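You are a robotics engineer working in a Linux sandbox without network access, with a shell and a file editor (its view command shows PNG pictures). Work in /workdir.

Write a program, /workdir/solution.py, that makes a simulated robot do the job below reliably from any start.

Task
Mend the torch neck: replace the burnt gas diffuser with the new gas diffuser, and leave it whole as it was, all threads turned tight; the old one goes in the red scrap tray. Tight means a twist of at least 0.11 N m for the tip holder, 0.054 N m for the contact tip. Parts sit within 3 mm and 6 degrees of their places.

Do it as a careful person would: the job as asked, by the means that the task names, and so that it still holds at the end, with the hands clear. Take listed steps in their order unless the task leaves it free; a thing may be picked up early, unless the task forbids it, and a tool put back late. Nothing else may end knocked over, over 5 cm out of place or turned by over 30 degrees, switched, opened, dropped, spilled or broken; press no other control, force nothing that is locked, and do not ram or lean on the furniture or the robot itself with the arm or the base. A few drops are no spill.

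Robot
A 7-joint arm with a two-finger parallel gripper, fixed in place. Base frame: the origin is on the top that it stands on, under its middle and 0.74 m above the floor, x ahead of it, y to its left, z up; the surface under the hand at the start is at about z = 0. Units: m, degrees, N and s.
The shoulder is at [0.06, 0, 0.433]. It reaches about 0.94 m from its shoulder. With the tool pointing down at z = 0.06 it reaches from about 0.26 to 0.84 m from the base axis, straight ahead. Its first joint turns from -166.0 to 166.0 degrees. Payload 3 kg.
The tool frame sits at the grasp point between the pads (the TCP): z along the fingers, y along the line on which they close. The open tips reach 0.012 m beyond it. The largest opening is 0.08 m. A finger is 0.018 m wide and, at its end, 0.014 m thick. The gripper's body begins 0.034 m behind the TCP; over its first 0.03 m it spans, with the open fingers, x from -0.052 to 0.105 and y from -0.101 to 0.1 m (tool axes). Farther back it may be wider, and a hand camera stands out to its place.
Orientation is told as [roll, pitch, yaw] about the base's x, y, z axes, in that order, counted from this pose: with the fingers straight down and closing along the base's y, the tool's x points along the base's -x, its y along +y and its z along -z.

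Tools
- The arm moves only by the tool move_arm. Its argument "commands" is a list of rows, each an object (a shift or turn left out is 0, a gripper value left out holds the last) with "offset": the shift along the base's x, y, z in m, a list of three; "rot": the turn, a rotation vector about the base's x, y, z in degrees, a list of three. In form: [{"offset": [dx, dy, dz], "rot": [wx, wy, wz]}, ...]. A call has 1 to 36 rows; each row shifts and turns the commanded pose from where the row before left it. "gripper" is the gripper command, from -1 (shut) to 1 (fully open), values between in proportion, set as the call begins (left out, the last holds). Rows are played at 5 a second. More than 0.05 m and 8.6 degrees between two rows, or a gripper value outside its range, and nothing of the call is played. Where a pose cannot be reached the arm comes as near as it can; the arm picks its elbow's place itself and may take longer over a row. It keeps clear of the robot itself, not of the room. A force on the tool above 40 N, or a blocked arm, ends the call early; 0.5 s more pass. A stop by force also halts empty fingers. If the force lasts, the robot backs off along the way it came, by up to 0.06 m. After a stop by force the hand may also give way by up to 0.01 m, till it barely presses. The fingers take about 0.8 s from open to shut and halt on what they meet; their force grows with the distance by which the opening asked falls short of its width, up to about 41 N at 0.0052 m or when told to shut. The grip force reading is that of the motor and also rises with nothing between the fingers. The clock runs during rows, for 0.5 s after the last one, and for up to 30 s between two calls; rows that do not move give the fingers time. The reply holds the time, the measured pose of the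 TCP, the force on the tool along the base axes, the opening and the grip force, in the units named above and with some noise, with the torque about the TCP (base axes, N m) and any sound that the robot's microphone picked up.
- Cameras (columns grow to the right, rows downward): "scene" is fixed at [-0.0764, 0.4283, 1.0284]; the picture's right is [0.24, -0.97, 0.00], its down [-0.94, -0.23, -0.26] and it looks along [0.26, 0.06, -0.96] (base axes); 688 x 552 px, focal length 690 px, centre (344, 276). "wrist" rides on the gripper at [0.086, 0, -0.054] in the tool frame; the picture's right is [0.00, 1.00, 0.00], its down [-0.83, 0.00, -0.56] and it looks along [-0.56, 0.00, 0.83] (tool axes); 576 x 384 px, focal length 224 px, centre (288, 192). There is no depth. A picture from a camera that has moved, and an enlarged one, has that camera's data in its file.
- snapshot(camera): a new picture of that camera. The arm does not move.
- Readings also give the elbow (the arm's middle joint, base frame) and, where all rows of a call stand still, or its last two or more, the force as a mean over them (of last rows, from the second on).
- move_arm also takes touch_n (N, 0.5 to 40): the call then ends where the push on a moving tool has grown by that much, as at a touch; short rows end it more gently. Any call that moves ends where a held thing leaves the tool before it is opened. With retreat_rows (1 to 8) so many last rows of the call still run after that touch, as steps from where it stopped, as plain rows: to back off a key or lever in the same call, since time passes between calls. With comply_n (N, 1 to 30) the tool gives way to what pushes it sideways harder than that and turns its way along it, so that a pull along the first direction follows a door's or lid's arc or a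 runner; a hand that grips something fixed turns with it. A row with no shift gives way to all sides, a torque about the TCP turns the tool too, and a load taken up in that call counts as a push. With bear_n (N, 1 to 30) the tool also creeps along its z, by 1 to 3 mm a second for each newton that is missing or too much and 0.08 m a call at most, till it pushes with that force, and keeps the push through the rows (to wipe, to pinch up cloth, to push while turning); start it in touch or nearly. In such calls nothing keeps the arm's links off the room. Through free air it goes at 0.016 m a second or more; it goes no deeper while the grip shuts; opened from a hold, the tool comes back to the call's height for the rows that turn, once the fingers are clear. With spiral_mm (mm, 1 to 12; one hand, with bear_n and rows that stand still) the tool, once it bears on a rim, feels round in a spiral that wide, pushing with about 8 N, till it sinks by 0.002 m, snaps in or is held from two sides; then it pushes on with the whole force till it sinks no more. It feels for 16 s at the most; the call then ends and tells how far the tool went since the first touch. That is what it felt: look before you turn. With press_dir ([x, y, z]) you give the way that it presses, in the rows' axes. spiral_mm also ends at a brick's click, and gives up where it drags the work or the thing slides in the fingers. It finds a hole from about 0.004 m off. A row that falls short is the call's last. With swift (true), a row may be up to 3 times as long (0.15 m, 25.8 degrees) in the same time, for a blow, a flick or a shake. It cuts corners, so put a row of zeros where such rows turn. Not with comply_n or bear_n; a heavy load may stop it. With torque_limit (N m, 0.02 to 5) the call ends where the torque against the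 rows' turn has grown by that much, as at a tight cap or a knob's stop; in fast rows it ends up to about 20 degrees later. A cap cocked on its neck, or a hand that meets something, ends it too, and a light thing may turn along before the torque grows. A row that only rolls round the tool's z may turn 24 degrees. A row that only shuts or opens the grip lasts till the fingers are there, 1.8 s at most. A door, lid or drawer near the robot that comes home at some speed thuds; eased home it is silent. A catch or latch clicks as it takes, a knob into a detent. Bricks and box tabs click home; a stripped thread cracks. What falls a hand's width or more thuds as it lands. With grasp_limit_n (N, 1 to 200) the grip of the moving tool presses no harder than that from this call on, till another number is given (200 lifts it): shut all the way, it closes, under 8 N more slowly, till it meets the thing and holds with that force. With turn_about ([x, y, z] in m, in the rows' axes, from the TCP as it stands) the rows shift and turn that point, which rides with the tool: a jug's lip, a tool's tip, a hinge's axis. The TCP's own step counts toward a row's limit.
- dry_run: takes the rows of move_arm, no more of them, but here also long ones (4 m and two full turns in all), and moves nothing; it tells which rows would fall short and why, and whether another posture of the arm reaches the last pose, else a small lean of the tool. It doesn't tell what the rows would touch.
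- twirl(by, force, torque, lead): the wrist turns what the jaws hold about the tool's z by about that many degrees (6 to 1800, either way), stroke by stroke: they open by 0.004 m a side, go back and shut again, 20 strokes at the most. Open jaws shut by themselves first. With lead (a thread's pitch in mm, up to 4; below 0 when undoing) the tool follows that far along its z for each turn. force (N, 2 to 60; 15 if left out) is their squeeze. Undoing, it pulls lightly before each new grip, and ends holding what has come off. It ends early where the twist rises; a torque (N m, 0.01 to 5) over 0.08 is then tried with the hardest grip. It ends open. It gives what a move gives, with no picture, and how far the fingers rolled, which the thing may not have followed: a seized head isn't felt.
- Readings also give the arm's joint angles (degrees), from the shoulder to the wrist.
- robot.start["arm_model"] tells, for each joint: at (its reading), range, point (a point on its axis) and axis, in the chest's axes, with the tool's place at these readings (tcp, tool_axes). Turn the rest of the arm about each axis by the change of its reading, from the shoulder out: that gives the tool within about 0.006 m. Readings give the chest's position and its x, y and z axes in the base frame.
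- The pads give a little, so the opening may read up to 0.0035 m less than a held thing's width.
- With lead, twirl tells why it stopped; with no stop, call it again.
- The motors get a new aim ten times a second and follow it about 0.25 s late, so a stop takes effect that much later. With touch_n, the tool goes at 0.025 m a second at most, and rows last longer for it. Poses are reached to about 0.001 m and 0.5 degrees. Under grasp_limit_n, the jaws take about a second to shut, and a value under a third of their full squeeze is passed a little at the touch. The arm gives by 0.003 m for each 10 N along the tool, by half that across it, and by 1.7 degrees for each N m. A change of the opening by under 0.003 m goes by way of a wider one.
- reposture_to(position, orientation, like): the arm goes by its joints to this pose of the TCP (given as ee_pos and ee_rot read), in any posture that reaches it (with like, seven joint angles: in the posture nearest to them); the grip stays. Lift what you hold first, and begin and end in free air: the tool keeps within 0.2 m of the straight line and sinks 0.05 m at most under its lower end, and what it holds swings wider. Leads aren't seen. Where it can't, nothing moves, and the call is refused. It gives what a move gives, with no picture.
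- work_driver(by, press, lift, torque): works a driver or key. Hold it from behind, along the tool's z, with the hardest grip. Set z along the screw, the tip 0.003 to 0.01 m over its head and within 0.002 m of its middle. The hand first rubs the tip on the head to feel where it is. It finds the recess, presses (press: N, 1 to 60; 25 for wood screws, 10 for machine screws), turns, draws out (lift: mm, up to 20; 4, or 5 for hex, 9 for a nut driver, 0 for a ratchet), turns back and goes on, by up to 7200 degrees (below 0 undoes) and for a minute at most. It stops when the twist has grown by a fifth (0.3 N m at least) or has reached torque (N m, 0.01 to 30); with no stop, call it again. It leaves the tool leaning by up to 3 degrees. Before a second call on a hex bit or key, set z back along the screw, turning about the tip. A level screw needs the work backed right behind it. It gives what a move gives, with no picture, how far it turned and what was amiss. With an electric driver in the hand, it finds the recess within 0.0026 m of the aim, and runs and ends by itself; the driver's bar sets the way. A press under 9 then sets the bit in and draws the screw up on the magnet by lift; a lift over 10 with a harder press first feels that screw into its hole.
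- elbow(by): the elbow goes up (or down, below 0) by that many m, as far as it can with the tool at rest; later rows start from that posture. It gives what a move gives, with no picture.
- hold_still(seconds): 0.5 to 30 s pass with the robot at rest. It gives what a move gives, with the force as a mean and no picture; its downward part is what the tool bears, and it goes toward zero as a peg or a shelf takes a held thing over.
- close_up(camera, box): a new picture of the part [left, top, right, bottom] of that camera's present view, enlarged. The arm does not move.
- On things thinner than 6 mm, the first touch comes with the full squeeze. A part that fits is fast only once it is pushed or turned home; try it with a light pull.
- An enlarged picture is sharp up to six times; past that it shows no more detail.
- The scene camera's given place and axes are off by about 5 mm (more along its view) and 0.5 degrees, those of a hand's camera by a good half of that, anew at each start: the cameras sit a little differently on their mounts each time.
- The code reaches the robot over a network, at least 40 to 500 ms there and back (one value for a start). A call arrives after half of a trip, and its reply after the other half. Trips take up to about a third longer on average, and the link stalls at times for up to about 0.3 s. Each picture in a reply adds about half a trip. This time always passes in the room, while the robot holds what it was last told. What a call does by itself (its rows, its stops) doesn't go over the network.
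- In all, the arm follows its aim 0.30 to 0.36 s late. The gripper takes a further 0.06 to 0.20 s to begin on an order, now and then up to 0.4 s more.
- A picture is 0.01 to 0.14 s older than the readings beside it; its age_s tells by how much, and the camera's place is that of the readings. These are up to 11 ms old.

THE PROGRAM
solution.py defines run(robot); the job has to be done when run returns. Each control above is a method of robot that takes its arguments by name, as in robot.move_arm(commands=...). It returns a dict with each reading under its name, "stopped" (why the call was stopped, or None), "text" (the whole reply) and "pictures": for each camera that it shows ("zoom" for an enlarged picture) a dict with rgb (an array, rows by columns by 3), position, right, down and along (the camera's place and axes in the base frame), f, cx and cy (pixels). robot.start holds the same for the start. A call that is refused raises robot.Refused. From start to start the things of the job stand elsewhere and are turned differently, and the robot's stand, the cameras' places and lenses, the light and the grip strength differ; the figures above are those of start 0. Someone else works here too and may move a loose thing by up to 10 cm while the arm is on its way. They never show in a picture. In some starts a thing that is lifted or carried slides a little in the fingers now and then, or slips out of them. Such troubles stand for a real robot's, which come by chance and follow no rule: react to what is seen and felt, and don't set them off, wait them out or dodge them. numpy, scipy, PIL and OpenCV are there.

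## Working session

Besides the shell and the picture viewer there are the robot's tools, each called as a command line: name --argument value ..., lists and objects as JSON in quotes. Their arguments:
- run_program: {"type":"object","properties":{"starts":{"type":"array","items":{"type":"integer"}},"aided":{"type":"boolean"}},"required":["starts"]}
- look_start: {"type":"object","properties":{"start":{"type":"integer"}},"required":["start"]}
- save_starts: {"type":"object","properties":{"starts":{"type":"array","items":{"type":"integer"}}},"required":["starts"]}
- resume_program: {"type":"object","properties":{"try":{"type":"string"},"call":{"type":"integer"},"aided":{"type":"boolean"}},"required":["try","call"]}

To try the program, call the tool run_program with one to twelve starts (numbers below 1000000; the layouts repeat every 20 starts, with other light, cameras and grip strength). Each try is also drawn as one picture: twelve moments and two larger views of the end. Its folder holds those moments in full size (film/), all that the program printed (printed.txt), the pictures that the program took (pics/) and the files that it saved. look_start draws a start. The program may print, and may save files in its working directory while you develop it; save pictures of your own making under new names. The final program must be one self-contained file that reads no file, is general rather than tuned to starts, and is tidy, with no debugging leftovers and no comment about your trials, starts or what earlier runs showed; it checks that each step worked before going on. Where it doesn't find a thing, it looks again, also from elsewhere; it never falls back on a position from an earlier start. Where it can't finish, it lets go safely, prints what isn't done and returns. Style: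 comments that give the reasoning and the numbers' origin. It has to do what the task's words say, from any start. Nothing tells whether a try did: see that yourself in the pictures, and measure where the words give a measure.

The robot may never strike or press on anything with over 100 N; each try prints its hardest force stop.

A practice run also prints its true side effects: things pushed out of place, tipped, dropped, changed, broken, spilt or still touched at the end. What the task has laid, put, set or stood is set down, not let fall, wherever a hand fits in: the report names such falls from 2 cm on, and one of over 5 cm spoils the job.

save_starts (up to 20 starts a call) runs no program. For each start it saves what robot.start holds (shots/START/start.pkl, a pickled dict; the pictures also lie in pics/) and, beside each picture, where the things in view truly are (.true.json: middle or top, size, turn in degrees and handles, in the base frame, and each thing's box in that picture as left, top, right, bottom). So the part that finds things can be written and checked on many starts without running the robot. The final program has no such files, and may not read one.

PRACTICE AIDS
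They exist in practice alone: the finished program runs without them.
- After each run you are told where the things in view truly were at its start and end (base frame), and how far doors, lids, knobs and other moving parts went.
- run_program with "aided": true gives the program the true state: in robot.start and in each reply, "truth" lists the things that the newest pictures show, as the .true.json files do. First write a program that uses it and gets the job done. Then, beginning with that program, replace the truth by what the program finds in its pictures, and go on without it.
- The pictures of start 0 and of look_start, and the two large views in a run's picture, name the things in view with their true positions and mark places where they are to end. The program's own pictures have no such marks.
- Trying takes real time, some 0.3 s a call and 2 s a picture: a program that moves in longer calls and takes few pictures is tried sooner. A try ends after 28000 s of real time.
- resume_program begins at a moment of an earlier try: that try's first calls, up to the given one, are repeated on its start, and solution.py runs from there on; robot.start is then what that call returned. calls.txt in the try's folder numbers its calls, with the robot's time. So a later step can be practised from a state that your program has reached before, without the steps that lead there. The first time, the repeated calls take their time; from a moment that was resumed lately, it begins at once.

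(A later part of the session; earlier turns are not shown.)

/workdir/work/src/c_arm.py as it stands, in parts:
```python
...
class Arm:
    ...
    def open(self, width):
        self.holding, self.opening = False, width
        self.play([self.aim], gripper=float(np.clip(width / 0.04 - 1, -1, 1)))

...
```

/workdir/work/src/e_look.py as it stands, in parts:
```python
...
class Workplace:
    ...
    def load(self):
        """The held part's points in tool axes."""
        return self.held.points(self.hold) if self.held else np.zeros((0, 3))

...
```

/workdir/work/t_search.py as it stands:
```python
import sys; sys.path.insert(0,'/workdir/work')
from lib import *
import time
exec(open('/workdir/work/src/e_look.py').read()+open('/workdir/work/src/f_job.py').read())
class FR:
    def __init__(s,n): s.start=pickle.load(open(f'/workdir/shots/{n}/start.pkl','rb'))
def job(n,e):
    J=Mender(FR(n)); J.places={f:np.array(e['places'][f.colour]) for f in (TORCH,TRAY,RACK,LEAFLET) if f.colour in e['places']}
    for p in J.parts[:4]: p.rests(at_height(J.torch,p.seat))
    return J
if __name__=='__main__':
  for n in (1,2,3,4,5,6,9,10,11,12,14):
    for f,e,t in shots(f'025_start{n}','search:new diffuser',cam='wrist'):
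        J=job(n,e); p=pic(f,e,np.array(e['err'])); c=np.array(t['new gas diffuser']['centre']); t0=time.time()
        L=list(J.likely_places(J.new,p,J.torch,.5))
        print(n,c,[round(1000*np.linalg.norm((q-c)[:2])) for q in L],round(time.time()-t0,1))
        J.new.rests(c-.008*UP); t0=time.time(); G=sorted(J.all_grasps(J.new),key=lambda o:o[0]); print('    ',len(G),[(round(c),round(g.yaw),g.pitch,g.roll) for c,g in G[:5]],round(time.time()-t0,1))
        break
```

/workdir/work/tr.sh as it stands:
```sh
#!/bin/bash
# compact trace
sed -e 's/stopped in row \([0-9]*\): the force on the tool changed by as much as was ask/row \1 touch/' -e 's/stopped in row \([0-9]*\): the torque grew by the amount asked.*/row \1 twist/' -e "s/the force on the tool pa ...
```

```bash
cd /workdir; for s in 2 3 8 16 5; do echo == $s; grep -c . runs/034_start$s/trace.txt; grep -E "RESULT|FORCED|shove" runs/034_start$s/trace.txt | cut -c1-150; done; cat work/t_why.py
```

```text
== 2
90
   FORCED DROP nozzle pedestal [0.151  0.2555 0.    ]
RESULT drop nozzle OK 40
RESULT recover nozzle OK 44
   FORCED DROP nozzle torch [0.5836 0.1908 0.    ]
RESULT drop nozzle OK 48
RESULT recover nozzle OK 201
   FORCED DROP new diffuser pedestal [0.1898 0.259  0.    ]
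RESULT drop new diffuser OK 39
[169 t=437.9 pic71] shove:new diffuser
[180 t=463.4 pic73] shove:new diffuser
RESULT recover new diffuser OK 94
   FORCED DROP tip holder tray [0.4031 0.3642 0.    ]
RESULT drop tip holder OK 119
[266 t=649.8 pic82] shove:tip holder
[268 t=657.5 pic82] shove:tip holder
[270 t=662.1 pic82] shove:tip holder
[272 t=666.2 pic82] shove:tip holder
[274 t=670.1 pic82] shove:tip holder
RESULT recover tip holder FAIL the hand cannot get there 27
== 3
140
   FORCED DROP nozzle torch [0.2572 0.4654 0.    ]
RESULT drop nozzle OK 32
RESULT recover nozzle OK 227
   FORCED DROP nozzle tray [0.2816 0.6639 0.    ]
RESULT drop nozzle OK 38
RESULT recover nozzle OK 86
   FORCED DROP new diffuser tray [0.2044 0.6343 0.    ]
RESULT drop new diffuser OK 41
RESULT recover new diffuser OK 40
   FORCED DROP tip holder rack [0.2018 0.3585 0.    ]
RESULT drop tip holder OK 114
RESULT recover tip holder OK 45
   FORCED DROP tip holder torch [0.1264 0.438  0.    ]
RESULT drop tip holder OK 30
[398 t=831.0 pic141] shove:tip holder
[401 t=838.0 pic141] shove:tip holder
[404 t=845.2 pic141] shove:tip holder
[407 t=851.9 pic141] shove:tip holder
[409 t=857.4 pic141] shove:tip holder
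RESULT recover tip holder FAIL the hand cannot get there 149
== 8
51
   FORCED DROP nozzle leaflet [0.26   0.6086 0.    ]
RESULT drop nozzle OK 36
RESULT recover nozzle OK 48
   FORCED DROP nozzle torch [0.128  0.5483 0.    ]
RESULT drop nozzle OK 38
[101 t=250.5 pic32] shove:nozzle
[104 t=257.2 pic32] shove:nozzle
[107 t=264.1 pic32] shove:nozzle
[110 t=271.5 pic32] shove:nozzle
[112 t=276.2 pic32] shove:nozzle
RESULT recover nozzle FAIL the hand cannot get there 90
== 16
211
   FORCED DROP nozzle rack [ 0.2979 -0.022   0.    ]
RESULT drop nozzle OK 40
RESULT recover nozzle OK 187
   FORCED DROP nozzle torch [0.4963 0.2947 0.    ]
RESULT drop nozzle OK 45
RESULT recover nozzle OK 46
   FORCED DROP new diffuser rack [ 0.2811 -0.0227  0.    ]
RESULT drop new diffuser OK 44
RESULT recover new diffuser OK 74
   FORCED DROP tip holder tray [0.6706 0.4077 0.    ]
RESULT drop tip holder OK 118
[415 t=829.8 pic204] shove:tip holder
[584 t=1196.2 pic327] shove:tip holder
RESULT recover tip holder OK 708
   FORCED DROP tip holder rack [0.4617 0.1331 0.    ]
RESULT drop tip holder OK 36
RESULT recover tip holder OK 186
   FORCED DROP spatter ring torch [0.543 0.274 0.   ]
RESULT drop spatter ring OK 44
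[873 t=1676.7 pic462] shove:spatter ring
[875 t=1710.1 pic462] shove:spatter ring
[877 t=1716.7 pic462] shove:spatter ring
[879 t=1723.2 pic462] shove:spatter ring
[881 t=1728.7 pic462] shove:spatter ring
RESULT recover spatter ring FAIL the hand cannot get there 148
== 5
59
   FORCED DROP nozzle part [0.379  0.1213 0.    ]
RESULT drop nozzle OK 43
RESULT recover nozzle OK 58
   FORCED DROP nozzle torch [0.2448 0.3753 0.    ]
RESULT drop nozzle OK 46
[263 t=724.9 pic164] shove:nozzle
[265 t=760.4 pic164] shove:nozzle
[267 t=764.3 pic164] shove:nozzle
[269 t=768.3 pic164] shove:nozzle
[271 t=772.2 pic164] shove:nozzle
RESULT recover nozzle FAIL the hand cannot get there 567
import sys; sys.path.insert(0,'/workdir/work')
from t_search import *
def restore(run,which,k=-1,tag=None):
    n=int(run.split('start')[1])%20; e=[e for f,e,t in shots(run,tag)][k]; J=job(n,e)
    for p in J.parts:
        p.known=False
        if p.name in e['parts']: p.rests(*map(np.array,e['parts'][p.name]))
    return J,getattr(J,which)
def why(J,part):
    T=J.places[TORCH]; print('local',(part.middle(part)-J.torch)@spin(T[2]),[p.name for p in J.parts if p.known])
    S=J.solids(part); why=Counter(); best=[]
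    for yaw,pitch in product(yaws_like(0,part.foot,10),range(-30,51,10)):
        for c,pose in J.grip_poses(part,Pose(None,yaw,pitch,0)):
            w=part.span(pose.axes); f=min(finger_gap(pose,w+p,S) for p in (0,.012)); h=hand_gap(pose,S)
            best.append((round(min(f-.0005,h-.003)*1000,1),round(f*1000,1),round(h*1000,1),round(yaw-T[2]),pitch,round(overreach(pose),3),int(np.argmin([hand_gap(pose,[s]) for s in S])),int(np.argmin([finger_gap(pose,w+.012,[s]) for s in S]))))
    for b in sorted(best,reverse=True)[:12]: print(b)
if __name__=='__main__':
    J,p=restore('033_start0','new'); p.rests(np.array([.2058,.5335,.008])); why(J,p)
    J,p=restore('033_start3','burnt',tag='search:burnt diffuser'); p.rests(np.array([.221,.557,.008])); why(J,p)
```

```bash
cd /workdir; ls runs/034_start17 runs/034_start17/film; tail -20 runs/034_start17/calls.txt | cut -c1-200; python - <<'E'
import json
L=json.load(open('/workdir/runs/034_start17/log.json'))
print(L[-1]['places'])
for t in L[-1]['truth']: print(t)
E
```

```text
runs/034_start17:
calls.txt
film
film.png
log.json
pics
printed.txt
solution.py
trace.txt

runs/034_start17/film:
00_0s.png
01_6s.png
02_20s.png
03_43s.png
04_55s.png
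05_71s.png
06_94s.png
07_121s.png
08_139s.png
09_156s.png
10_175s.png
11_190s.png
65 153.0 s move_arm
66 153.7 s dry_run
67 155.8 s move_arm
68 156.1 s snapshot
69 160.9 s move_arm
70 162.9 s move_arm
71 163.5 s dry_run
72 165.6 s move_arm
73 165.9 s snapshot
74 170.5 s move_arm
75 172.5 s move_arm
76 173.0 s dry_run
77 175.2 s move_arm
78 175.4 s snapshot
79 180.0 s move_arm
80 182.0 s move_arm
81 182.6 s dry_run
82 184.8 s move_arm
83 185.1 s snapshot
84 189.8 s move_arm
{'teal': [0.2394668921377431, 0.39996089689081443, 90.28796294078906], 'red': [0.28521243646185673, 0.6798252371557787, 129.09604388773047], 'tan': [0.24063948942790883, 0.16819824470069455, 89.37074103570703], 'white': [0.5074706841087646, 0.48386238043724733, 275.6215098928828]}
{'name': 'new gas diffuser', 'centre': [0.26, 0.272, 0.022], 'size': [0.019, 0.019, 0.016], 'yaw': -49.0, 'tilt': 0, 'foot_top_z': [0.014, 0.03]}
{'name': 'contact tip', 'centre': [0.24, 0.4, 0.161], 'size': [0.012, 0.012, 0.037], 'yaw': -90.0, 'tilt': 0, 'foot_top_z': [0.142, 0.179]}
{'name': 'gas nozzle', 'centre': [0.4, 0.4, 0.092], 'size': [0.027, 0.027, 0.097], 'yaw': 130.0, 'tilt': 0, 'foot_top_z': [0.043, 0.141]}
{'name': 'red scrap tray', 'top': [0.286, 0.679, 0.004], 'size': [0.12, 0.086], 'yaw': -51.0}
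{'name': 'scrap tray', 'centre': [0.286, 0.679, 0.015], 'size': [0.13, 0.096, 0.03], 'yaw': -51.0, 'tilt': 0, 'foot_top_z': [0.0, 0.03]}
{'name': 'leaflet', 'centre': [0.603, 0.492, 0.133], 'size': [0.42, 0.193, 0.265], 'yaw': -84.0, 'tilt': 0, 'foot_top_z': [0.0, 0.265]}
{'name': 'tip holder', 'centre': [0.24, 0.4, 0.138], 'size': [0.018, 0.018, 0.026], 'yaw': -90.0, 'tilt': 0, 'foot_top_z': [0.125, 0.151]}
{'name': 'spatter ring', 'centre': [0.24, 0.4, 0.121], 'size': [0.019, 0.019, 0.009], 'yaw': -90.0, 'tilt': 0, 'foot_top_z': [0.116, 0.125]}
{'name': 'burnt gas diffuser', 'centre': [0.24, 0.4, 0.108], 'size': [0.019, 0.019, 0.016], 'yaw': -90.0, 'tilt': 0, 'foot_top_z': [0.1, 0.116]}
```

View /workdir/runs/034_start17/film/11_190s.png

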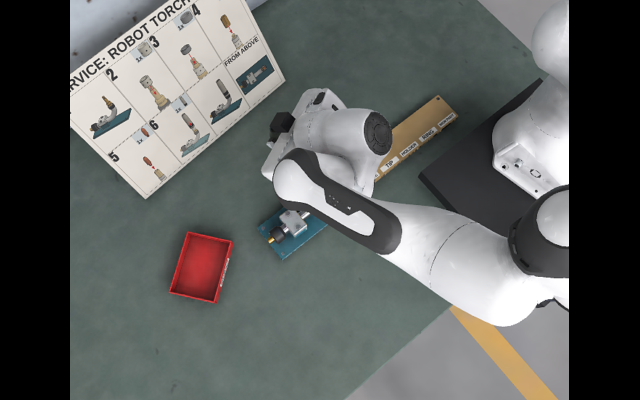

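```bash
cd /workdir; for s in 2 3 8 16; do echo == $s; work/tr.sh runs/034_start$s | tail -32 | cut -c1-210 | grep -v "TROUBLE in take_from_bench the hand cannot" | head -24; done; cat work/t_search.py | head -40; cat work/lib.py work/data.py
```

```text
== 2
     seen new diffuser True [0.1672 0.2265 0.    ]  err [-0.8 -1.5  0. ] S84 tw61 b260 L49 tw42 b260 ([0.168, 0.228, 0.008], 180)
     grip [0.1672, 0.2285, 0.0255] [-0.2, 39.8, 30.0]
[202 t=512.0 pic77] park:new diffuser
     hold 0.59 slide 3.7 swing 0
    ! 206 {'touch_n': 3} 524.8 [0.6883, 0.0913, 0.0255] [0.0, 39.6, 70.3] F [0.0, 0.1, 1.7] Tz 0.03 w 0.0173 row 26 touch  []
     seen new diffuser True [0.6876 0.09   0.    ]  err [-0.4 -1.   0. ] S77 tw56 b247 L47 tw45 b245 ([0.688, 0.091, 0.008], 180)
RESULT recover new diffuser OK 94
[210 t=527.6 pic80] take_from_torch:tip holder
[216 t=543.5 pic80] unscrew:tip holder
    ! 256 dry_run {}    ['would fall short: row 5, 6, 7, 8, 10, 11, 12, 13 (row 5: joint 3, 7 at its end (1 is at the shoulder); short by 0.012 m and 3.0 degrees; another posture of the arm reaches the last pos
   FORCED DROP tip holder tray [0.4031 0.3642 0.    ]
RESULT drop tip holder OK 119
[262 t=646.2 pic80] search:tip holder
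   MOVED tip holder [0.55, 0.19, 0.138] [0.452, 0.375, 0.009] 95 649.8
   MOVED contact tip [0.55, 0.19, 0.161] [0.475, 0.375, 0.007] 95 649.8
     seen tip holder True [0.4394 0.3749 0.0086] [ 0.9996 -0.0265  0.    ] err [ 0.4 -0.4 -0.4] S35 L77 tw58 b196 ([0.452, 0.375, 0.009], 95)
[266 t=649.8 pic82] shove:tip holder
[266 t=649.8 pic82] take_from_bench:tip holder
[268 t=657.5 pic82] shove:tip holder
[268 t=657.5 pic82] take_from_bench:tip holder
[270 t=662.1 pic82] shove:tip holder
[270 t=662.1 pic82] take_from_bench:tip holder
[272 t=666.2 pic82] shove:tip holder
[272 t=666.2 pic82] take_from_bench:tip holder
== 3
RESULT recover tip holder OK 45
[307 t=682.6 pic80] take_from_bench:tip holder
     seen tip holder True [0.2929 0.312  0.    ]  err [-1.1  0.   0. ] S73 tw36 b122 L36 
     grip [0.2928, 0.3127, 0.0255] [0.2, -0.1, -155.0]
     inhand tip holder [ 1.9 -0.2 -0.3] tilt 0 w 0.0171 701.8
   SLID tip holder [10.8 29.1 58.3] tilt 95 w 0.0501 706.8
   FORCED DROP tip holder torch [0.1264 0.438  0.    ]
RESULT drop tip holder OK 30
[323 t=712.5 pic82] search:tip holder
     seen tip holder True [0.1604 0.2911 0.014 ]  err [  -1.6 -148.9   10. ] S29 L43 S27 L26 S42 L46 tw66 b253? S38 L47 tw66 b255? S23 L34 S22 L34 S22 L32 S10 L35 S20 L43 S11 L38 S38 L46 tw65 b260? S10 L35 S18 
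[376 t=779.1 pic129] take_from_bench:tip holder
     seen tip holder True [0.1484 0.4366 0.0166] [0.9956 0.0934 0.    ] err [-0.7 -2.2 -0.4] S9 L44 S28 L33 S26 L29 S12 L52 tw35 b110 S12 L44 S16 L38 S11 L43 ([0.162, 0.44, 0.017], 95)
   TROUBLE in take_from_bench the tip holder is not where it was []
[389 t=816.3 pic137] take_from_bench:tip holder
     seen tip holder True [0.1485 0.4382 0.0166] [0.9911 0.1328 0.    ] err [-0.6 -0.1 -0.4] S34 L61 tw47 b88 S31 L63 tw48 b89 S13 L44 ([0.162, 0.44, 0.017], 95)
   TROUBLE in take_from_bench the tip holder needs another grip []
[398 t=831.0 pic141] shove:tip holder
[398 t=831.0 pic141] take_from_bench:tip holder
[401 t=838.0 pic141] shove:tip holder
[401 t=838.0 pic141] take_from_bench:tip holder
[404 t=845.2 pic141] shove:tip holder
[404 t=845.2 pic141] take_from_bench:tip holder
[407 t=851.9 pic141] shove:tip holder
[407 t=851.9 pic141] take_from_bench:tip holder
== 8
    ! 63 {'touch_n': 3} 149.4 [-0.0694, 0.5896, 0.0677] [0.3, -0.1, 10.0] F [0.0, -0.5, -1.2] Tz -0.01 w 0.0265 row 24 touch  []
     seen nozzle True [-0.069   0.5903  0.    ]  err [ 0.   0.3 -0.5] S66 tw26 b86 L31 
RESULT recover nozzle OK 48
[67 t=152.5 pic19] take_from_bench:nozzle
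     seen nozzle True [-0.0689  0.5902  0.    ]  err [ 0.1  0.2 -0.5] S64 tw26 b92 L32 S65 tw27 b96 L31 
     grip [-0.0686, 0.5896, 0.0697] [0.3, -0.1, 10.0]
   SLID nozzle [-108.1  -23.9   59.1] tilt 90 w 0.0497 184.6
   FORCED DROP nozzle torch [0.128  0.5483 0.    ]
   MOVED gas nozzle [0.226, 0.576, 0.014] [0.224, 0.644, 0.014] 90 185.8
   MOVED gas nozzle [0.224, 0.644, 0.014] [0.224, 0.66, 0.014] 90 190.5
RESULT drop nozzle OK 38
[84 t=190.5 pic22] search:nozzle
     seen nozzle True [0.1753 0.6607 0.0133] [0.9999 0.0144 0.    ] err [-0.2  1.4 -0.7] S24 L39 S27 L35 S26 L34 S21 L32 S6 L80 tw33 b86 ([0.224, 0.66, 0.014], 90)
[92 t=194.1 pic28] take_from_bench:nozzle
     seen nozzle True [0.1083 0.6523 0.0162] [ 0.1515 -0.988  -0.0297] err [-108.3  -55.6    0.7] S13 L76 tw19 b254? S18 L42 tw46 b180 S7 L35 ([0.224, 0.66, 0.014], 90)
   TROUBLE in take_from_bench the nozzle is not where it was []
[101 t=250.5 pic32] shove:nozzle
[101 t=250.5 pic32] take_from_bench:nozzle
[104 t=257.2 pic32] shove:nozzle
[104 t=257.2 pic32] take_from_bench:nozzle
[107 t=264.1 pic32] shove:nozzle
[107 t=264.1 pic32] take_from_bench:nozzle
[110 t=271.5 pic32] shove:nozzle
[110 t=271.5 pic32] take_from_bench:nozzle
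== 16
     seen tip holder True [ 0.4699 -0.0161  0.0086] [-0.9239  0.3827  0.    ] err [-0.1 -1.1 -0.4] S28 L67 tw50 b91 ([0.458, -0.01, 0.009], 95)
     grip [0.4316, 0.0001, 0.0146] [0.1, -10.2, -22.5]
[762 t=1528.0 pic382] park:tip holder
     hold 0.62 slide -5.8 swing 3
   MOVED leaflet [0.817, 0.15, 0.133] [0.827, 0.138, 0.133] 0 1538.7
    ! 766 {'touch_n': 3} 1538.7 [0.4467, -0.0087, 0.0436] [0.1, 69.7, -22.5] F [-1.2, 0.0, 1.5] Tz 0.03 w 0.0101 row 25 touch  []
     seen tip holder True [ 0.449  -0.0102  0.    ]  err [-1.  -0.2  0. ] S55 tw62 b78 L24 S64 tw61 b73 L24 S11 L41 S15 L42 S11 L37 S8 L38 S9 L36 S10 L36 
RESULT recover tip holder OK 186
[777 t=1541.7 pic392] take_from_torch:spatter ring
     grip [0.5237, 0.2545, 0.1303] [-0.2, 0.0, -22.3]
   FORCED DROP spatter ring torch [0.543 0.274 0.   ]
RESULT drop spatter ring OK 44
[791 t=1586.2 pic392] search:spatter ring
   MOVED spatter ring [0.523, 0.255, 0.121] [0.657, 0.095, 0.005] 180 1588.5
     seen spatter ring False [0.5432 0.2716 0.0995] [0.1493 0.0852 0.9851] err None 0.36 0.37 ([0.657, 0.095, 0.005], 180)
     seen spatter ring True [0.88   0.8133 0.0095] [ 0.9325 -0.3611 -0.    ] err [227.2 716.6   4.5] S30 L32 S23 L42 S22 L41 S24 L51 tw60 b226?? S29 L66 tw57 b221? S28 L48 tw63 b245?? S22 L39 S11 L39 S21 L42 S1
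[873 t=1676.7 pic462] shove:spatter ring
[873 t=1676.7 pic462] take_from_bench:spatter ring
[875 t=1710.1 pic462] shove:spatter ring
[875 t=1710.1 pic462] take_from_bench:spatter ring
[877 t=1716.7 pic462] shove:spatter ring
[877 t=1716.7 pic462] take_from_bench:spatter ring
[879 t=1723.2 pic462] shove:spatter ring
[879 t=1723.2 pic462] take_from_bench:spatter ring
import sys; sys.path.insert(0,'/workdir/work')
from lib import *
import time
exec(open('/workdir/work/src/e_look.py').read()+open('/workdir/work/src/f_job.py').read())
class FR:
    def __init__(s,n): s.start=pickle.load(open(f'/workdir/shots/{n}/start.pkl','rb'))
def job(n,e):
    J=Mender(FR(n)); J.places={f:np.array(e['places'][f.colour]) for f in (TORCH,TRAY,RACK,LEAFLET) if f.colour in e['places']}
    for p in J.parts[:4]: p.rests(at_height(J.torch,p.seat))
    return J
if __name__=='__main__':
  for n in (1,2,3,4,5,6,9,10,11,12,14):
    for f,e,t in shots(f'025_start{n}','search:new diffuser',cam='wrist'):
        J=job(n,e); p=pic(f,e,np.array(e['err'])); c=np.array(t['new gas diffuser']['centre']); t0=time.time()
        L=list(J.likely_places(J.new,p,J.torch,.5))
        print(n,c,[round(1000*np.linalg.norm((q-c)[:2])) for q in L],round(time.time()-t0,1))
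        J.new.rests(c-.008*UP); t0=time.time(); G=sorted(J.all_grasps(J.new),key=lambda o:o[0]); print('    ',len(G),[(round(c),round(g.yaw),g.pitch,g.roll) for c,g in G[:5]],round(time.time()-t0,1))
        break
import sys; sys.path.insert(0,'/workdir/work')
from data import *
import os
exec(''.join(open('/workdir/work/src/'+f).read() for f in ('a_head.py','c_arm.py','d_room.py','b_sight.py','b_parts.py') if os.path.exists('/workdir/work/src/'+f)))
def axes_of(rot): return Rotation.from_euler('xyz',rot,degrees=True).as_matrix()@TOOL_DOWN
def hulls(e):
    A=axes_of(e['rot']); p=np.array(e['p']); F=finger_points(e['w']); 
    H=[F[F[:,1]>0],F[F[:,1]<0],box((-.05,.02),(-.1,.1),(-.04,-.045))]
    pad=box(*[(-.002,.002)]*3)
    return [(h[:,None]+pad).reshape(-1,3)@A.T+p for h in H]
def pic(f,e=None,off=np.zeros(3)):
    c=load(f)
    if e is None or f.endswith('scene.png'): return Picture(c)
    return Picture(c,axes_of(e['rot'])@off,hulls(e))
def rgb(p): return np.clip(np.exp(p.log)-6,0,255).astype(np.uint8)[:,:,::-1].copy()
def dots(im,p,P,col=(0,255,255)):
    for u,v in p.pixels(P).reshape(-1,2):
        if abs(u)<3000 and abs(v)<3000: cv2.circle(im,(int(round(u)),int(round(v))),1,col,-1)
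def sheet(ims,cols,sc=1,out='/workdir/work/a.png'):
    h=max(i.shape[0] for i in ims); w=max(i.shape[1] for i in ims)
    M=np.zeros((h*((len(ims)+cols-1)//cols),w*cols,3),np.uint8)
    for k,i in enumerate(ims): M[k//cols*h:k//cols*h+i.shape[0],k%cols*w:k%cols*w+i.shape[1]]=i
    cv2.imwrite(out,cv2.resize(M,None,fx=sc,fy=sc,interpolation=cv2.INTER_AREA))
def draw(im,p,part,foot,axis,col=(0,255,255)):
    m,s=part.outline(np.array([foot],float),np.array([axis],float),p.eye)
    for a,b in zip(p.pixels(m[0]-s[0]*.25),p.pixels(m[0]+s[0]*.25)):
        if np.linalg.norm(a-b)>0: cv2.line(im,tuple((a*8).round().astype(int)),tuple((b*8).round().astype(int)),col,1,cv2.LINE_AA,3)
def ppm(p,P): return p.focal/np.linalg.norm(P-p.eye)
def stand(p,part,guess,reach,step=.002):
    k=ppm(p,guess); z=guess[2]
    return climb(lambda q,share: part.match(p,np.column_stack([q,0*q[:,0]+z]),UP,k*max(.0012*share,.00025)),patch(guess,reach,step),np.array([step,step]))
NOZ,HOLD,RING,OLD,NEW=torch_parts()
def floor_of(t):
    T=at_height(t['gas nozzle']['centre'],0) if 'tip holder' not in t else at_height(t['contact tip']['centre'],0); u=t['contact tip' if 'contact tip' in t else 'gas nozzle']['yaw']+180
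    def floor(q):
        l=(np.column_stack([q,0*q[:,0]])-T)@spin(u)
        return np.where((abs(l[:,0]+.237)<.145)&(abs(l[:,1])<.035),.014,np.where((abs(l[:,0]-.0485)<.089)&(abs(l[:,1])<.044),.006,0.))
    return floor,T
import json,glob,numpy as np,sys,pickle
sys.path.insert(0,'/workdir/work')
from geo import load
def shots(pattern,tag=None,kind=None,cam=None):
    """yields (file, log entry, truth dict)"""
    for r in sorted(glob.glob('/workdir/runs/'+pattern)):
        try: L=json.load(open(r+'/log.json'))
        except Exception: continue
        P=[p for p in sorted(glob.glob(r+'/pics/*.png'),key=lambda p:int(p.split('/')[-1].split('_')[0])) if not p.split('/')[-1].startswith('000_')]
        for f,e in zip(P,L):
            if (tag is None or e['tag']==tag) and (cam is None or f.endswith(cam+'.png')):
                yield f,e,{t['name']:t for t in e['truth']}
```

```bash
cd /workdir; work/tr.sh runs/034_start16 | cut -c1-260 | sed -n 1,200p | grep -v "^     hold" | head -190
```

```text
[0 t=0.0 pic0] find_torch
[12 t=18.0 pic4] calibrate
     camera [-1.1586  0.0721  3.422 ] [ 0.5229  0.2541 44.8067] ['red', 'tan', 'teal', 'white'] [0.523, 0.255, 0.133]
[24 t=51.6 pic10] search:new diffuser
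     seen new diffuser True [0.395  0.0586 0.    ]  err [-2.   0.6  0. ] S24 L41 S21 L39 S25 L41 S24 L58 tw51 b255? S27 L52 tw67 b244?? S23 L63 tw58 b232? S79 tw60 b233 L49 tw45 b232 
[34 t=58.1 pic18] take_from_torch:nozzle
     grip [0.5219, 0.2546, 0.1532] [0.1, -0.1, 164.8]
    ! 42 {} 80.6 [0.5225, 0.2549, 0.1644] [0.2, -0.1, 164.8] F [-0.9, -0.5, -1.4] Tz 0.0 w 0.0267  pop []
   SLID nozzle [-73.7 -61.6  71.3] tilt 90 w 0.0496 92.6
   FORCED DROP nozzle rack [ 0.2979 -0.022   0.    ]
RESULT drop nozzle OK 40
[48 t=98.3 pic18] search:nozzle
     seen nozzle True [ 0.3184 -0.0534  0.0133] [ 0.7821 -0.6232  0.    ] err [-0.7  0.4 -0.7] S42 L46 tw44 b82 S42 L45 S10 L44 S10 L44 S16 L44 S9 L38 S9 L38 S41 L45 S21 L25 S9 L44 S42 L45 S15 L41 tw42 b104 S15 L43 S10 L38 S10 L39
[84 t=192.7 pic48] take_from_bench:nozzle
     seen nozzle True [ 0.319  -0.0543  0.0133] [ 0.7829 -0.6222  0.    ] err [-0.1 -0.5 -0.7] S19 L69 tw41 b148 ([0.357, -0.084, 0.014], 90)
     grip [0.3723, -0.0947, 0.0164] [0.1, 40.1, -38.7]
[95 t=246.1 pic50] park:nozzle
    ! 99 {'touch_n': 3} 259.4 [0.4209, 0.3769, 0.0684] [0.1, -49.8, -38.6] F [0.4, 0.1, 0.9] Tz 0.0 w 0.0261 row 24 touch  []
     seen nozzle False [0.4231 0.3752 0.0016]  err None S44 L18 S38 L17 S23 L13 S44 L18 S14 L44 S13 L44 ([0.423, 0.375, 0.049], 0)
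[108 t=262.4 pic58] search:nozzle
     seen nozzle True [0.4234 0.3755 0.    ]  err [ 0.4  0.5 -0.5] S89 tw46 b247 L23 
RESULT recover nozzle OK 187
[112 t=285.1 pic60] take_from_bench:nozzle
     seen nozzle True [0.4226 0.3752 0.    ]  err [-0.4  0.2 -0.5] S60 tw24 b87 L27 S60 tw23 b86 L27 S9 L37 S3 L36 
     grip [0.4213, 0.3743, 0.0691] [0.1, -0.1, -45.0]
   SLID nozzle [-78.   77.5  67.6] tilt 90 w 0.0496 324.0
   FORCED DROP nozzle torch [0.4963 0.2947 0.    ]
RESULT drop nozzle OK 45
[131 t=329.7 pic65] search:nozzle
     seen nozzle True [0.446  0.3209 0.0133] [-0.6131  0.79    0.    ] err [-0.7  0.2 -0.7] S21 L37 S20 L73 tw41 b163 ([0.417, 0.359, 0.014], 90)
[136 t=332.9 pic68] take_from_bench:nozzle
     seen nozzle True [0.4463 0.3207 0.0133] [-0.6142  0.7891  0.    ] err [-0.5 -0.  -0.7] S14 L54 tw35 b110 ([0.417, 0.359, 0.014], 90)
     grip [0.404, 0.3736, 0.016] [0.1, 40.0, 127.8]
[147 t=360.8 pic70] park:nozzle
    ! 151 {'touch_n': 3} 372.7 [0.4252, 0.374, 0.0682] [-0.1, -49.9, -172.1] F [0.1, 0.0, 1.0] Tz -0.01 w 0.0257 row 25 touch  []
     seen nozzle True [0.4216 0.3729 0.    ]  err [-0.4 -1.1 -0.5] S54 tw10 b84 L20 S55 tw9 b94 L18 S26 L18 S21 L16 
RESULT recover nozzle OK 46
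[158 t=375.6 pic76] take_from_bench:new diffuser
     seen new diffuser True [0.3963 0.0576 0.    ]  err [-0.7 -0.4  0. ] S87 tw58 b216 L52 tw60 b170? 
     grip [0.3994, 0.0566, 0.0137] [0.2, 0.0, 137.9]
   SLID new diffuser [ 2.1  1.3 51.1] tilt 90 w 0.0502 413.7
   FORCED DROP new diffuser rack [ 0.2811 -0.0227  0.    ]
RESULT drop new diffuser OK 44
[174 t=419.7 pic78] search:new diffuser
     seen new diffuser True [0.2676 0.0075 0.0234] [ 0.4615 -0.8871  0.    ] err [-0.7  0.4 -0.6] S35 L81 tw53 b222? S25 L60 tw52 b217? S27 L62 tw57 b217? S27 L57 S25 L42 S31 L34 S35 L81 tw53 b218? S21 L55 tw55 b230? S26 L52 tw50 
[198 t=445.7 pic98] take_from_bench:new diffuser
     seen new diffuser True [0.2679 0.0061 0.0234] [ 0.4591 -0.8884  0.    ] err [-0.5 -1.  -0.6] S30 L85 tw57 b219? ([0.272, 0.0, 0.024], 90)
     grip [0.2719, -0.0006, 0.0324] [0.0, 44.9, -62.9]
[209 t=474.1 pic100] park:new diffuser
    ! 214 {'touch_n': 3} 490.5 [0.3488, 0.2407, 0.0151] [0.2, -25.3, -142.8] F [0.1, -0.4, 1.3] Tz -0.04 w 0.0175 row 25 touch  []
     seen new diffuser True [0.3441 0.2367 0.    ]  err [ 0.1 -0.3  0. ] S71 tw46 b218 L44 ([0.344, 0.237, 0.008], 180)
RESULT recover new diffuser OK 74
[218 t=493.9 pic103] take_from_torch:tip holder
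[225 t=513.2 pic103] unscrew:tip holder
   FORCED DROP tip holder tray [0.6706 0.4077 0.    ]
RESULT drop tip holder OK 118
[272 t=611.6 pic103] search:tip holder
   MOVED tip holder [0.523, 0.255, 0.138] [0.658, 0.347, 0.009] 95 615.0
     seen tip holder True [0.6548 0.359  0.0086] [ 0.2358 -0.9718  0.    ] err [-0.1 -0.6 -0.4] S41 L69 tw50 b114 ([0.658, 0.347, 0.009], 95)
[276 t=615.0 pic105] take_from_bench:tip holder
     seen tip holder True [0.6553 0.3585 0.0086] [ 0.2177 -0.976   0.    ] err [ 0.2 -1.2 -0.4] S34 L75 tw53 b103 ([0.658, 0.347, 0.009], 95)
     grip [0.6661, 0.3168, 0.0254] [0.1, 35.3, -62.0]
     width 0.0
   TROUBLE in take_from_bench the jaws did not get the tip holder []
[288 t=639.4 pic107] search:tip holder
     seen tip holder True [0.6555 0.3594 0.0086] [ 0.2588 -0.9659  0.    ] err [ 0.9 -1.2 -0.4] S34 L38 S25 L40 S26 L34 S28 L49 tw57 b246? S29 L45 tw64 b249? S30 L41 S31 L41 S30 L40 S29 L40 S25 L69 tw55 b93 ([0.658, 0.348, 0.009],
[301 t=642.7 pic118] take_from_bench:tip holder
     seen tip holder True [0.6572 0.3532 0.0114] [ 0.2813 -0.9582 -0.0526] err [ 2.8 -7.2  1.7] S23 L60 tw45 b205 S22 L58 tw42 b198 S19 L36 S8 L32 ([0.658, 0.348, 0.009], 95)
     grip [0.6714, 0.3118, 0.0203] [-0.2, -30.0, 121.8]
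     width 0.0
   TROUBLE in take_from_bench the jaws did not get the tip holder []
[316 t=687.8 pic123] search:tip holder
     seen tip holder True [0.636  0.3668 0.0086] [ 0.5471 -0.8371  0.    ] err [-0.9 -1.1 -0.4] S26 L33 S30 L64 tw53 b81 S29 L41 S26 L43 tw57 b227? S24 L44 tw54 b223? S25 L49 tw51 b214? S31 L43 S30 L41 S31 L40 S33 L64 tw53 b77 S14
[358 t=728.0 pic161] take_from_bench:tip holder
     seen tip holder True [0.6352 0.3665 0.0086] [ 0.6009 -0.7993  0.    ] err [-1.  -0.9 -0.4] S22 L59 tw41 b173 S18 L60 tw41 b157 S14 L35 S12 L42 ([0.644, 0.357, 0.009], 95)
     grip [0.6629, 0.3313, 0.0243] [0.1, -20.1, 157.1]
     width 0.0005
   TROUBLE in take_from_bench the jaws did not get the tip holder []
[373 t=787.9 pic166] search:tip holder
     seen tip holder True [0.6333 0.3668 0.0086] [ 0.6163 -0.7875  0.    ] err [ 1.3 -0.4 -0.4] S27 L59 tw56 b72 S37 L61 tw55 b67 S33 L50 S33 L44 tw66 b225? S34 L47 tw60 b201? S35 L42 tw64 b223? S34 L34 S26 L38 S27 L40 S25 L61 tw5
[415 t=829.8 pic204] shove:tip holder
    ! 420 {'touch_n': 8} 875.0 [0.6682, 0.343, 0.0236] [0.1, 30.1, -51.8] F [1.3, 1.9, -0.1] Tz -0.03 w 0.0002 row 7 touche  []
[422 t=878.1 pic204] search:tip holder
     seen tip holder True [0.6364 0.3673 0.0086] [ 0.4853 -0.8743  0.    ] err [ 0.7 -1.1 -0.4] S38 L63 tw57 b78 S34 L53 S34 L45 tw55 b74 S34 L44 tw66 b223? S36 L48 tw67 b241? S38 L50 tw56 b226? S26 L38 S26 L38 S26 L38 S24 L63 tw5
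[464 t=922.0 pic242] take_from_bench:tip holder
     seen tip holder True [0.6357 0.3677 0.0086] [ 0.4909 -0.8712  0.    ] err [ 0.1 -0.6 -0.4] S31 L66 tw71 b162 ([0.642, 0.357, 0.009], 95)
     grip [0.6571, 0.33, 0.0211] [0.0, -5.0, 119.2]
     width 0.0001
   TROUBLE in take_from_bench the jaws did not get the tip holder []
[476 t=980.9 pic244] search:tip holder
     seen tip holder True [0.634  0.3678 0.0086] [ 0.5019 -0.8649  0.    ] err [-0.4 -0.5 -0.4] S31 L59 tw55 b73 S32 L51 S34 L62 tw56 b75 S34 L42 tw67 b224? S35 L46 tw67 b217? S35 L43 tw64 b238? S25 L38 S26 L38 S27 L39 S26 L63 tw5
[518 t=1027.6 pic282] take_from_bench:tip holder
     seen tip holder True [0.6349 0.3672 0.0086] [ 0.503  -0.8643  0.    ] err [ 0.5 -1.  -0.4] S38 L69 tw57 b74 ([0.641, 0.357, 0.009], 95)
     grip [0.6563, 0.3307, 0.0234] [0.1, 34.7, -44.8]
     inhand tip holder [-0.4  3.5 12.2] tilt 95 w 0.0004 1083.7
    ! 529 {} 1083.7 [0.6625, 0.3247, 0.0343] [0.0, 34.7, -44.8] F [0.1, -0.1, -0.4] Tz -0.02 w 0.0004 stopped in row 4: the held thing left the tool; the commanded pose is   []
   TROUBLE in take_from_bench it slipped out of the fingers []
[532 t=1090.4 pic284] search:tip holder
     seen tip holder True [0.6312 0.3614 0.0086] [ 0.6332 -0.774   0.    ] err [-0.5 -0.6 -0.4] S40 L61 tw54 b73 S24 L33 S28 L38 S33 L49 tw59 b235? S30 L45 tw67 b211? S32 L48 tw54 b225? S31 L38 S30 L39 S30 L38 S8 L55 S24 L63 tw50 
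[574 t=1135.2 pic322] take_from_bench:tip holder
     seen tip holder True [0.6359 0.3579 0.0104] [ 0.6598 -0.7507 -0.0329] err [ 4.4 -3.9  0.9] S19 L59 tw39 b147 S18 L59 tw39 b142 S12 L36 S13 L36 ([0.64, 0.352, 0.009], 95)
   TROUBLE in take_from_bench the tip holder needs another grip []
[584 t=1196.2 pic327] shove:tip holder
    ! 589 {'touch_n': 8} 1210.7 [0.6702, 0.3416, 0.025] [-0.5, -0.1, 131.2] F [1.2, -0.1, 1.2] Tz -0.01 w 0.0 row 6 touche  []
[591 t=1213.8 pic327] search:tip holder
     seen tip holder True [0.6312 0.3592 0.0086] [ 0.6105 -0.792   0.    ] err [-0.8 -1.1 -2.4] S45 L67 tw65 b68 ([0.64, 0.35, 0.011], 98)
[595 t=1217.3 pic329] take_from_bench:tip holder
     seen tip holder True [0.6341 0.3563 0.0138] [ 0.6087 -0.7874 -0.0975] err [ 2.  -3.9  1.5] S36 L62 tw69 b89 ([0.64, 0.35, 0.011], 98)
     grip [0.6603, 0.3233, 0.0202] [0.6, -4.8, 127.7]
     inhand tip holder [-4.2  0.2  2.6] tilt 98 w 0.0096 1241.4
[606 t=1241.4 pic331] park:tip holder
    ! 610 {'touch_n': 3} 1253.4 [0.4878, 0.0931, 0.0226] [0.8, 0.9, 7.9] F [0.8, 0.1, -0.7] Tz 0.01 w 0.0097 row 23 touch  []
     seen tip holder True [0.5312 0.103  0.0086] [-0.9866 -0.1634  0.    ] err [-0.7 -1.2 -0.4] S42 L67 tw58 b95 ([0.519, 0.102, 0.009], 95)
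[614 t=1256.1 pic334] take_from_bench:tip holder
     seen tip holder True [0.5315 0.1032 0.0086] [-0.9876 -0.1571  0.    ] err [-0.3 -0.9 -0.4] S14 L56 tw43 b94 S15 L57 tw41 b93 S10 L41 S17 L42 S7 L32 S9 L31 ([0.519, 0.102, 0.009], 95)
    ! 627 {'touch_n': 5} 1278.8 [0.4856, 0.0957, 0.0245] [-0.4, -20.0, 8.8] F [-0.7, 0.0, 1.0] Tz 0.05 w 0.0282   ['out of reach, approached as far as the arm can: row 8 (row 8: joint 6 at its end (1 is at the shoulder); short by 
   TROUBLE in take_from_bench the arm fell short []
[629 t=1281.8 pic341] take_from_bench:tip holder
     seen tip holder True [0.531  0.1029 0.0086] [-0.9888 -0.1491  0.    ] err [-0.8 -1.  -0.4] S25 L77 tw59 b147 ([0.519, 0.102, 0.009], 95)
     grip [0.4891, 0.0965, 0.0169] [0.1, 39.6, -156.4]
     inhand tip holder [2.2 0.6 1.3] tilt 96 w 0.0103 1306.7
[640 t=1306.7 pic343] park:tip holder
    ! 644 {'touch_n': 3} 1316.9 [0.5093, 0.0971, 0.0477] [0.2, -40.2, -156.1] F [0.6, 0.1, 0.9] Tz -0.02 w 0.0103 row 23 touch  []
     seen tip holder True [0.5095 0.0959 0.    ]  err [-1.5 -1.1  0. ] S70 tw22 b86 L34 
RESULT recover tip holder OK 708
[648 t=1319.8 pic346] take_from_bench:tip holder
     seen tip holder True [0.5102 0.0964 0.    ]  err [-0.8 -0.6  0. ] S71 tw29 b77 L33 
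     grip [0.5095, 0.0969, 0.0249] [-0.3, 0.0, -156.4]
   SLID tip holder [-27.8 -29.8  55.4] tilt 95 w 0.0502 1349.4
   FORCED DROP tip holder rack [0.4617 0.1331 0.    ]
RESULT drop tip holder OK 36
[664 t=1355.3 pic348] search:tip holder
     seen tip holder True [0.4888 0.1225 0.0086] [0.2047 0.9788 0.    ] err [-0.5  0.2 -0.4] S32 L25 S30 L40 S27 L42 S21 L45 tw51 b202? S20 L51 tw60 b250? S32 L41 S32 L40 S26 L35 S25 L39 S28 L75 tw49 b161 ([0.492, 0.135, 0.009], 9
[677 t=1358.7 pic359] take_from_bench:tip holder
     seen tip holder True [0.4894 0.1223 0.0086] [0.1528 0.9883 0.    ] err [-0.6  0.2 -0.4] S11 L59 tw35 b81 S10 L61 tw23 b80 S-0 L41 ([0.492, 0.135, 0.009], 95)
     grip [0.4921, 0.1384, 0.0231] [0.0, -29.9, -68.9]
     inhand tip holder [-1.1 -9.5  9.6] tilt 95 w 0.0 1407.8
    ! 690 {} 1407.8 [0.4888, 0.1445, 0.0352] [-0.2, -29.9, -68.8] F [-0.4, -0.2, 1.2] Tz -0.02 w 0.0 stopped in row 4: the held thing left the tool; the commanded pose is   []
   TROUBLE in take_from_bench it slipped out of the fingers []
[693 t=1414.7 pic363] search:tip holder
     seen tip holder True [0.4765 0.1223 0.0086] [0.4964 0.8681 0.    ] err [-0.1  0.6 -0.4] S32 L42 S30 L39 S35 L41 S19 L48 tw48 b213? S36 L44 S19 L53 tw53 b240? S36 L43 S36 L42 tw37 b52? S29 L34 S27 L77 tw54 b126 ([0.483, 0.133,
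[706 t=1418.5 pic374] take_from_bench:tip holder
    ! 710 {} 1452.2 [0.5069, 0.1688, 0.0669] [0.5, -5.6, -150.0] F [0.1, 0.0, -0.5] Tz 0.01 w 0.0289   ['out of reach, approached as far as the arm can: row 5 (row 5: joint 3, 7 at its end (1 is at the shoulder); short by 0.011 m 
   TROUBLE in take_from_bench the arm fell short []
[712 t=1455.3 pic374] take_from_bench:tip holder
    ! 714 dry_run {}    ['would fall short: row 7 (row 7: joint 3, 7 at its end (1 is at the shoulder); short by 0.024 m and 1.0 degrees; another posture of the arm reaches the last pose)']
    ! 715 dry_run {}    ['would fall short: row 4, 7, 8 (row 4: joint 3, 7 at its end (1 is at the shoulder); short by 0.031 m and 3.0 degrees; another posture of the arm reaches the last pose)']
    ! 716 dry_run {}    ['would fall short: row 3, 4, 7, 8 (row 3: joint 3, 7 at its end (1 is at the shoulder); short by 0.007 m and 1.0 degrees; another posture of the arm reaches the last pose)']
     seen tip holder True [0.4764 0.1194 0.0086] [0.4363 0.8998 0.    ] err [-1.  -1.9 -0.4] S7 L66 tw37 b175 ([0.483, 0.133, 0.009], 95)
     grip [0.4978, 0.1646, 0.0148] [0.2, 0.0, 33.8]
     inhand tip holder [ 0.  -2.6  9.2] tilt 77 w 0.0107 1478.6
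[726 t=1478.6 pic376] park:tip holder
    ! 727 dry_run {}    ['would fall short: row 23, 25, 26, 27 (row 23: joint 3, 7 at its end (1 is at the shoulder); short by 0.006 m and 8.0 degrees; another posture of the arm reaches the last pose)']
    ! 728 dry_run {}    ['would fall short: row 23, 25, 26, 27 (row 23: joint 3, 7 at its end (1 is at the shoulder); short by 0.006 m and 8.0 degrees; another posture of the arm reaches the last pose)']
    ! 729 dry_run {}    ['would fall short: row 23, 25, 26, 27 (row 23: joint 3, 7 at its end (1 is at the shoulder); short by 0.006 m and 8.0 degrees; another posture of the arm reaches the last pose)']
    ! 730 dry_run {}    ['would fall short: row 24 (row 24: joint 3, 7 at its end (1 is at the shoulder); short by 0.024 m and 1.0 degrees; another posture of the arm reaches the last pose)']
    ! 731 dry_run {}    ['would fall short: row 24 (row 24: joint 3, 7 at its end (1 is at the shoulder); short by 0.024 m and 1.0 degrees; another posture of the arm reaches the last pose)']
    ! 732 dry_run {}    ['would fall short: row 24 (row 24: joint 3, 7 at its end (1 is at the shoulder); short by 0.024 m and 1.0 degrees; another posture of the arm reaches the last pose)']
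    ! 733 dry_run {}    ['would fall short: row 19, 20, 22, 23, 24 (row 19: joint 3, 7 at its end (1 is at the shoulder); short by 0.011 m and 8.0 degrees; another posture of the arm reaches the last pose)']
    ! 734 dry_run {}    ['would fall short: row 19, 20, 22, 23, 24 (row 19: joint 3, 7 at its end (1 is at the shoulder); short by 0.011 m and 8.0 degrees; another posture of the arm reaches the last pose)']
    ! 735 dry_run {}    ['would fall short: row 19, 20, 22, 23, 24 (row 19: joint 3, 7 at its end (1 is at the shoulder); short by 0.011 m and 8.0 degrees; another posture of the arm reaches the last pose)']
   TROUBLE in check_hold the tip holder has slid in the fingers []
   TROUBLE in park the tip holder has slid in the fingers []
   SLID tip holder [ 5.  -2.4 -6.1] tilt 77 w 0.0107 1489.2
[739 t=1489.2 pic377] park:tip holder
    ! 740 dry_run {}    ['would fall short: row 4, 5, 6, 7, 8 (row 4: joint 2, 7 at its end (1 is at the shoulder); short by 0.008 m and 4.0 degrees; another posture of the arm reaches the last pose)']
    ! 741 dry_run {}    ['would fall short: row 7, 11 (row 7: joint 2, 7 at its end (1 is at the shoulder); short by 0.016 m and 5.0 degrees; another posture of the arm reaches the last pose)']
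    ! 742 dry_run {}    ['would fall short: row 5, 6, 7 (row 5: joint 2, 7 at its end (1 is at the shoulder); short by 0.008 m and 6.0 degrees; another posture of the arm reaches the last pose)']
    ! 743 dry_run {}    ['would fall short: row 4, 5, 6, 7, 8 (row 4: joint 2, 7 at its end (1 is at the shoulder); short by 0.012 m and 5.0 degrees; another posture of the arm reaches the last pose)']
    ! 747 {'touch_n': 3} 1499.7 [0.4187, 0.0052, 0.0151] [0.0, 26.5, 154.0] F [0.3, 0.5, -0.5] Tz -0.01 w 0.0106 row 25 touch  []
     seen tip holder True [ 0.4696 -0.0157  0.0086] [-0.9239  0.3827  0.    ] err [-0.5 -0.8 -0.4] S23 L70 tw49 b169 ([0.458, -0.01, 0.009], 95)
[751 t=1502.4 pic380] take_from_bench:tip holder
     seen tip holder True [ 0.4699 -0.0161  0.0086] [-0.9239  0.3827  0.    ] err [-0.1 -1.1 -0.4] S28 L67 tw50 b91 ([0.458, -0.01, 0.009], 95)
     grip [0.4316, 0.0001, 0.0146] [0.1, -10.2, -22.5]
[762 t=1528.0 pic382] park:tip holder
   MOVED leaflet [0.817, 0.15, 0.133] [0.827, 0.138, 0.133] 0 1538.7
    ! 766 {'touch_n': 3} 1538.7 [0.4467, -0.0087, 0.0436] [0.1, 69.7, -22.5] F [-1.2, 0.0, 1.5] Tz 0.03 w 0.0101 row 25 touch  []
     seen tip holder True [ 0.449  -0.0102  0.    ]  err [-1.  -0.2  0. ] S55 tw62 b78 L24 S64 tw61 b73 L24 S11 L41 S15 L42 S11 L37 S8 L38 S9 L36 S10 L36 
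RESULT recover tip holder OK 186
[777 t=1541.7 pic392] take_from_torch:spatter ring
     grip [0.5237, 0.2545, 0.1303] [-0.2, 0.0, -22.3]
   FORCED DROP spatter ring torch [0.543 0.274 0.   ]
RESULT drop spatter ring OK 44
[791 t=1586.2 pic392] search:spatter ring
   MOVED spatter ring [0.523, 0.255, 0.121] [0.657, 0.095, 0.005] 180 1588.5
     seen spatter ring False [0.5432 0.2716 0.0995] [0.1493 0.0852 0.9851] err None 0.36 0.37 ([0.657, 0.095, 0.005], 180)
     seen spatter ring True [0.88   0.8133 0.0095] [ 0.9325 -0.3611 -0.    ] err [227.2 716.6   4.5] S30 L32 S23 L42 S22 L41 S24 L51 tw60 b226?? S29 L66 tw57 b221? S28 L48 tw63 b245?? S22 L39 S11 L39 S21 L42 S15 L41 S30 L48 tw63 b
[873 t=1676.7 pic462] shove:spatter ring
[873 t=1676.7 pic462] take_from_bench:spatter ring
   TROUBLE in take_from_bench the hand cannot get there []
```

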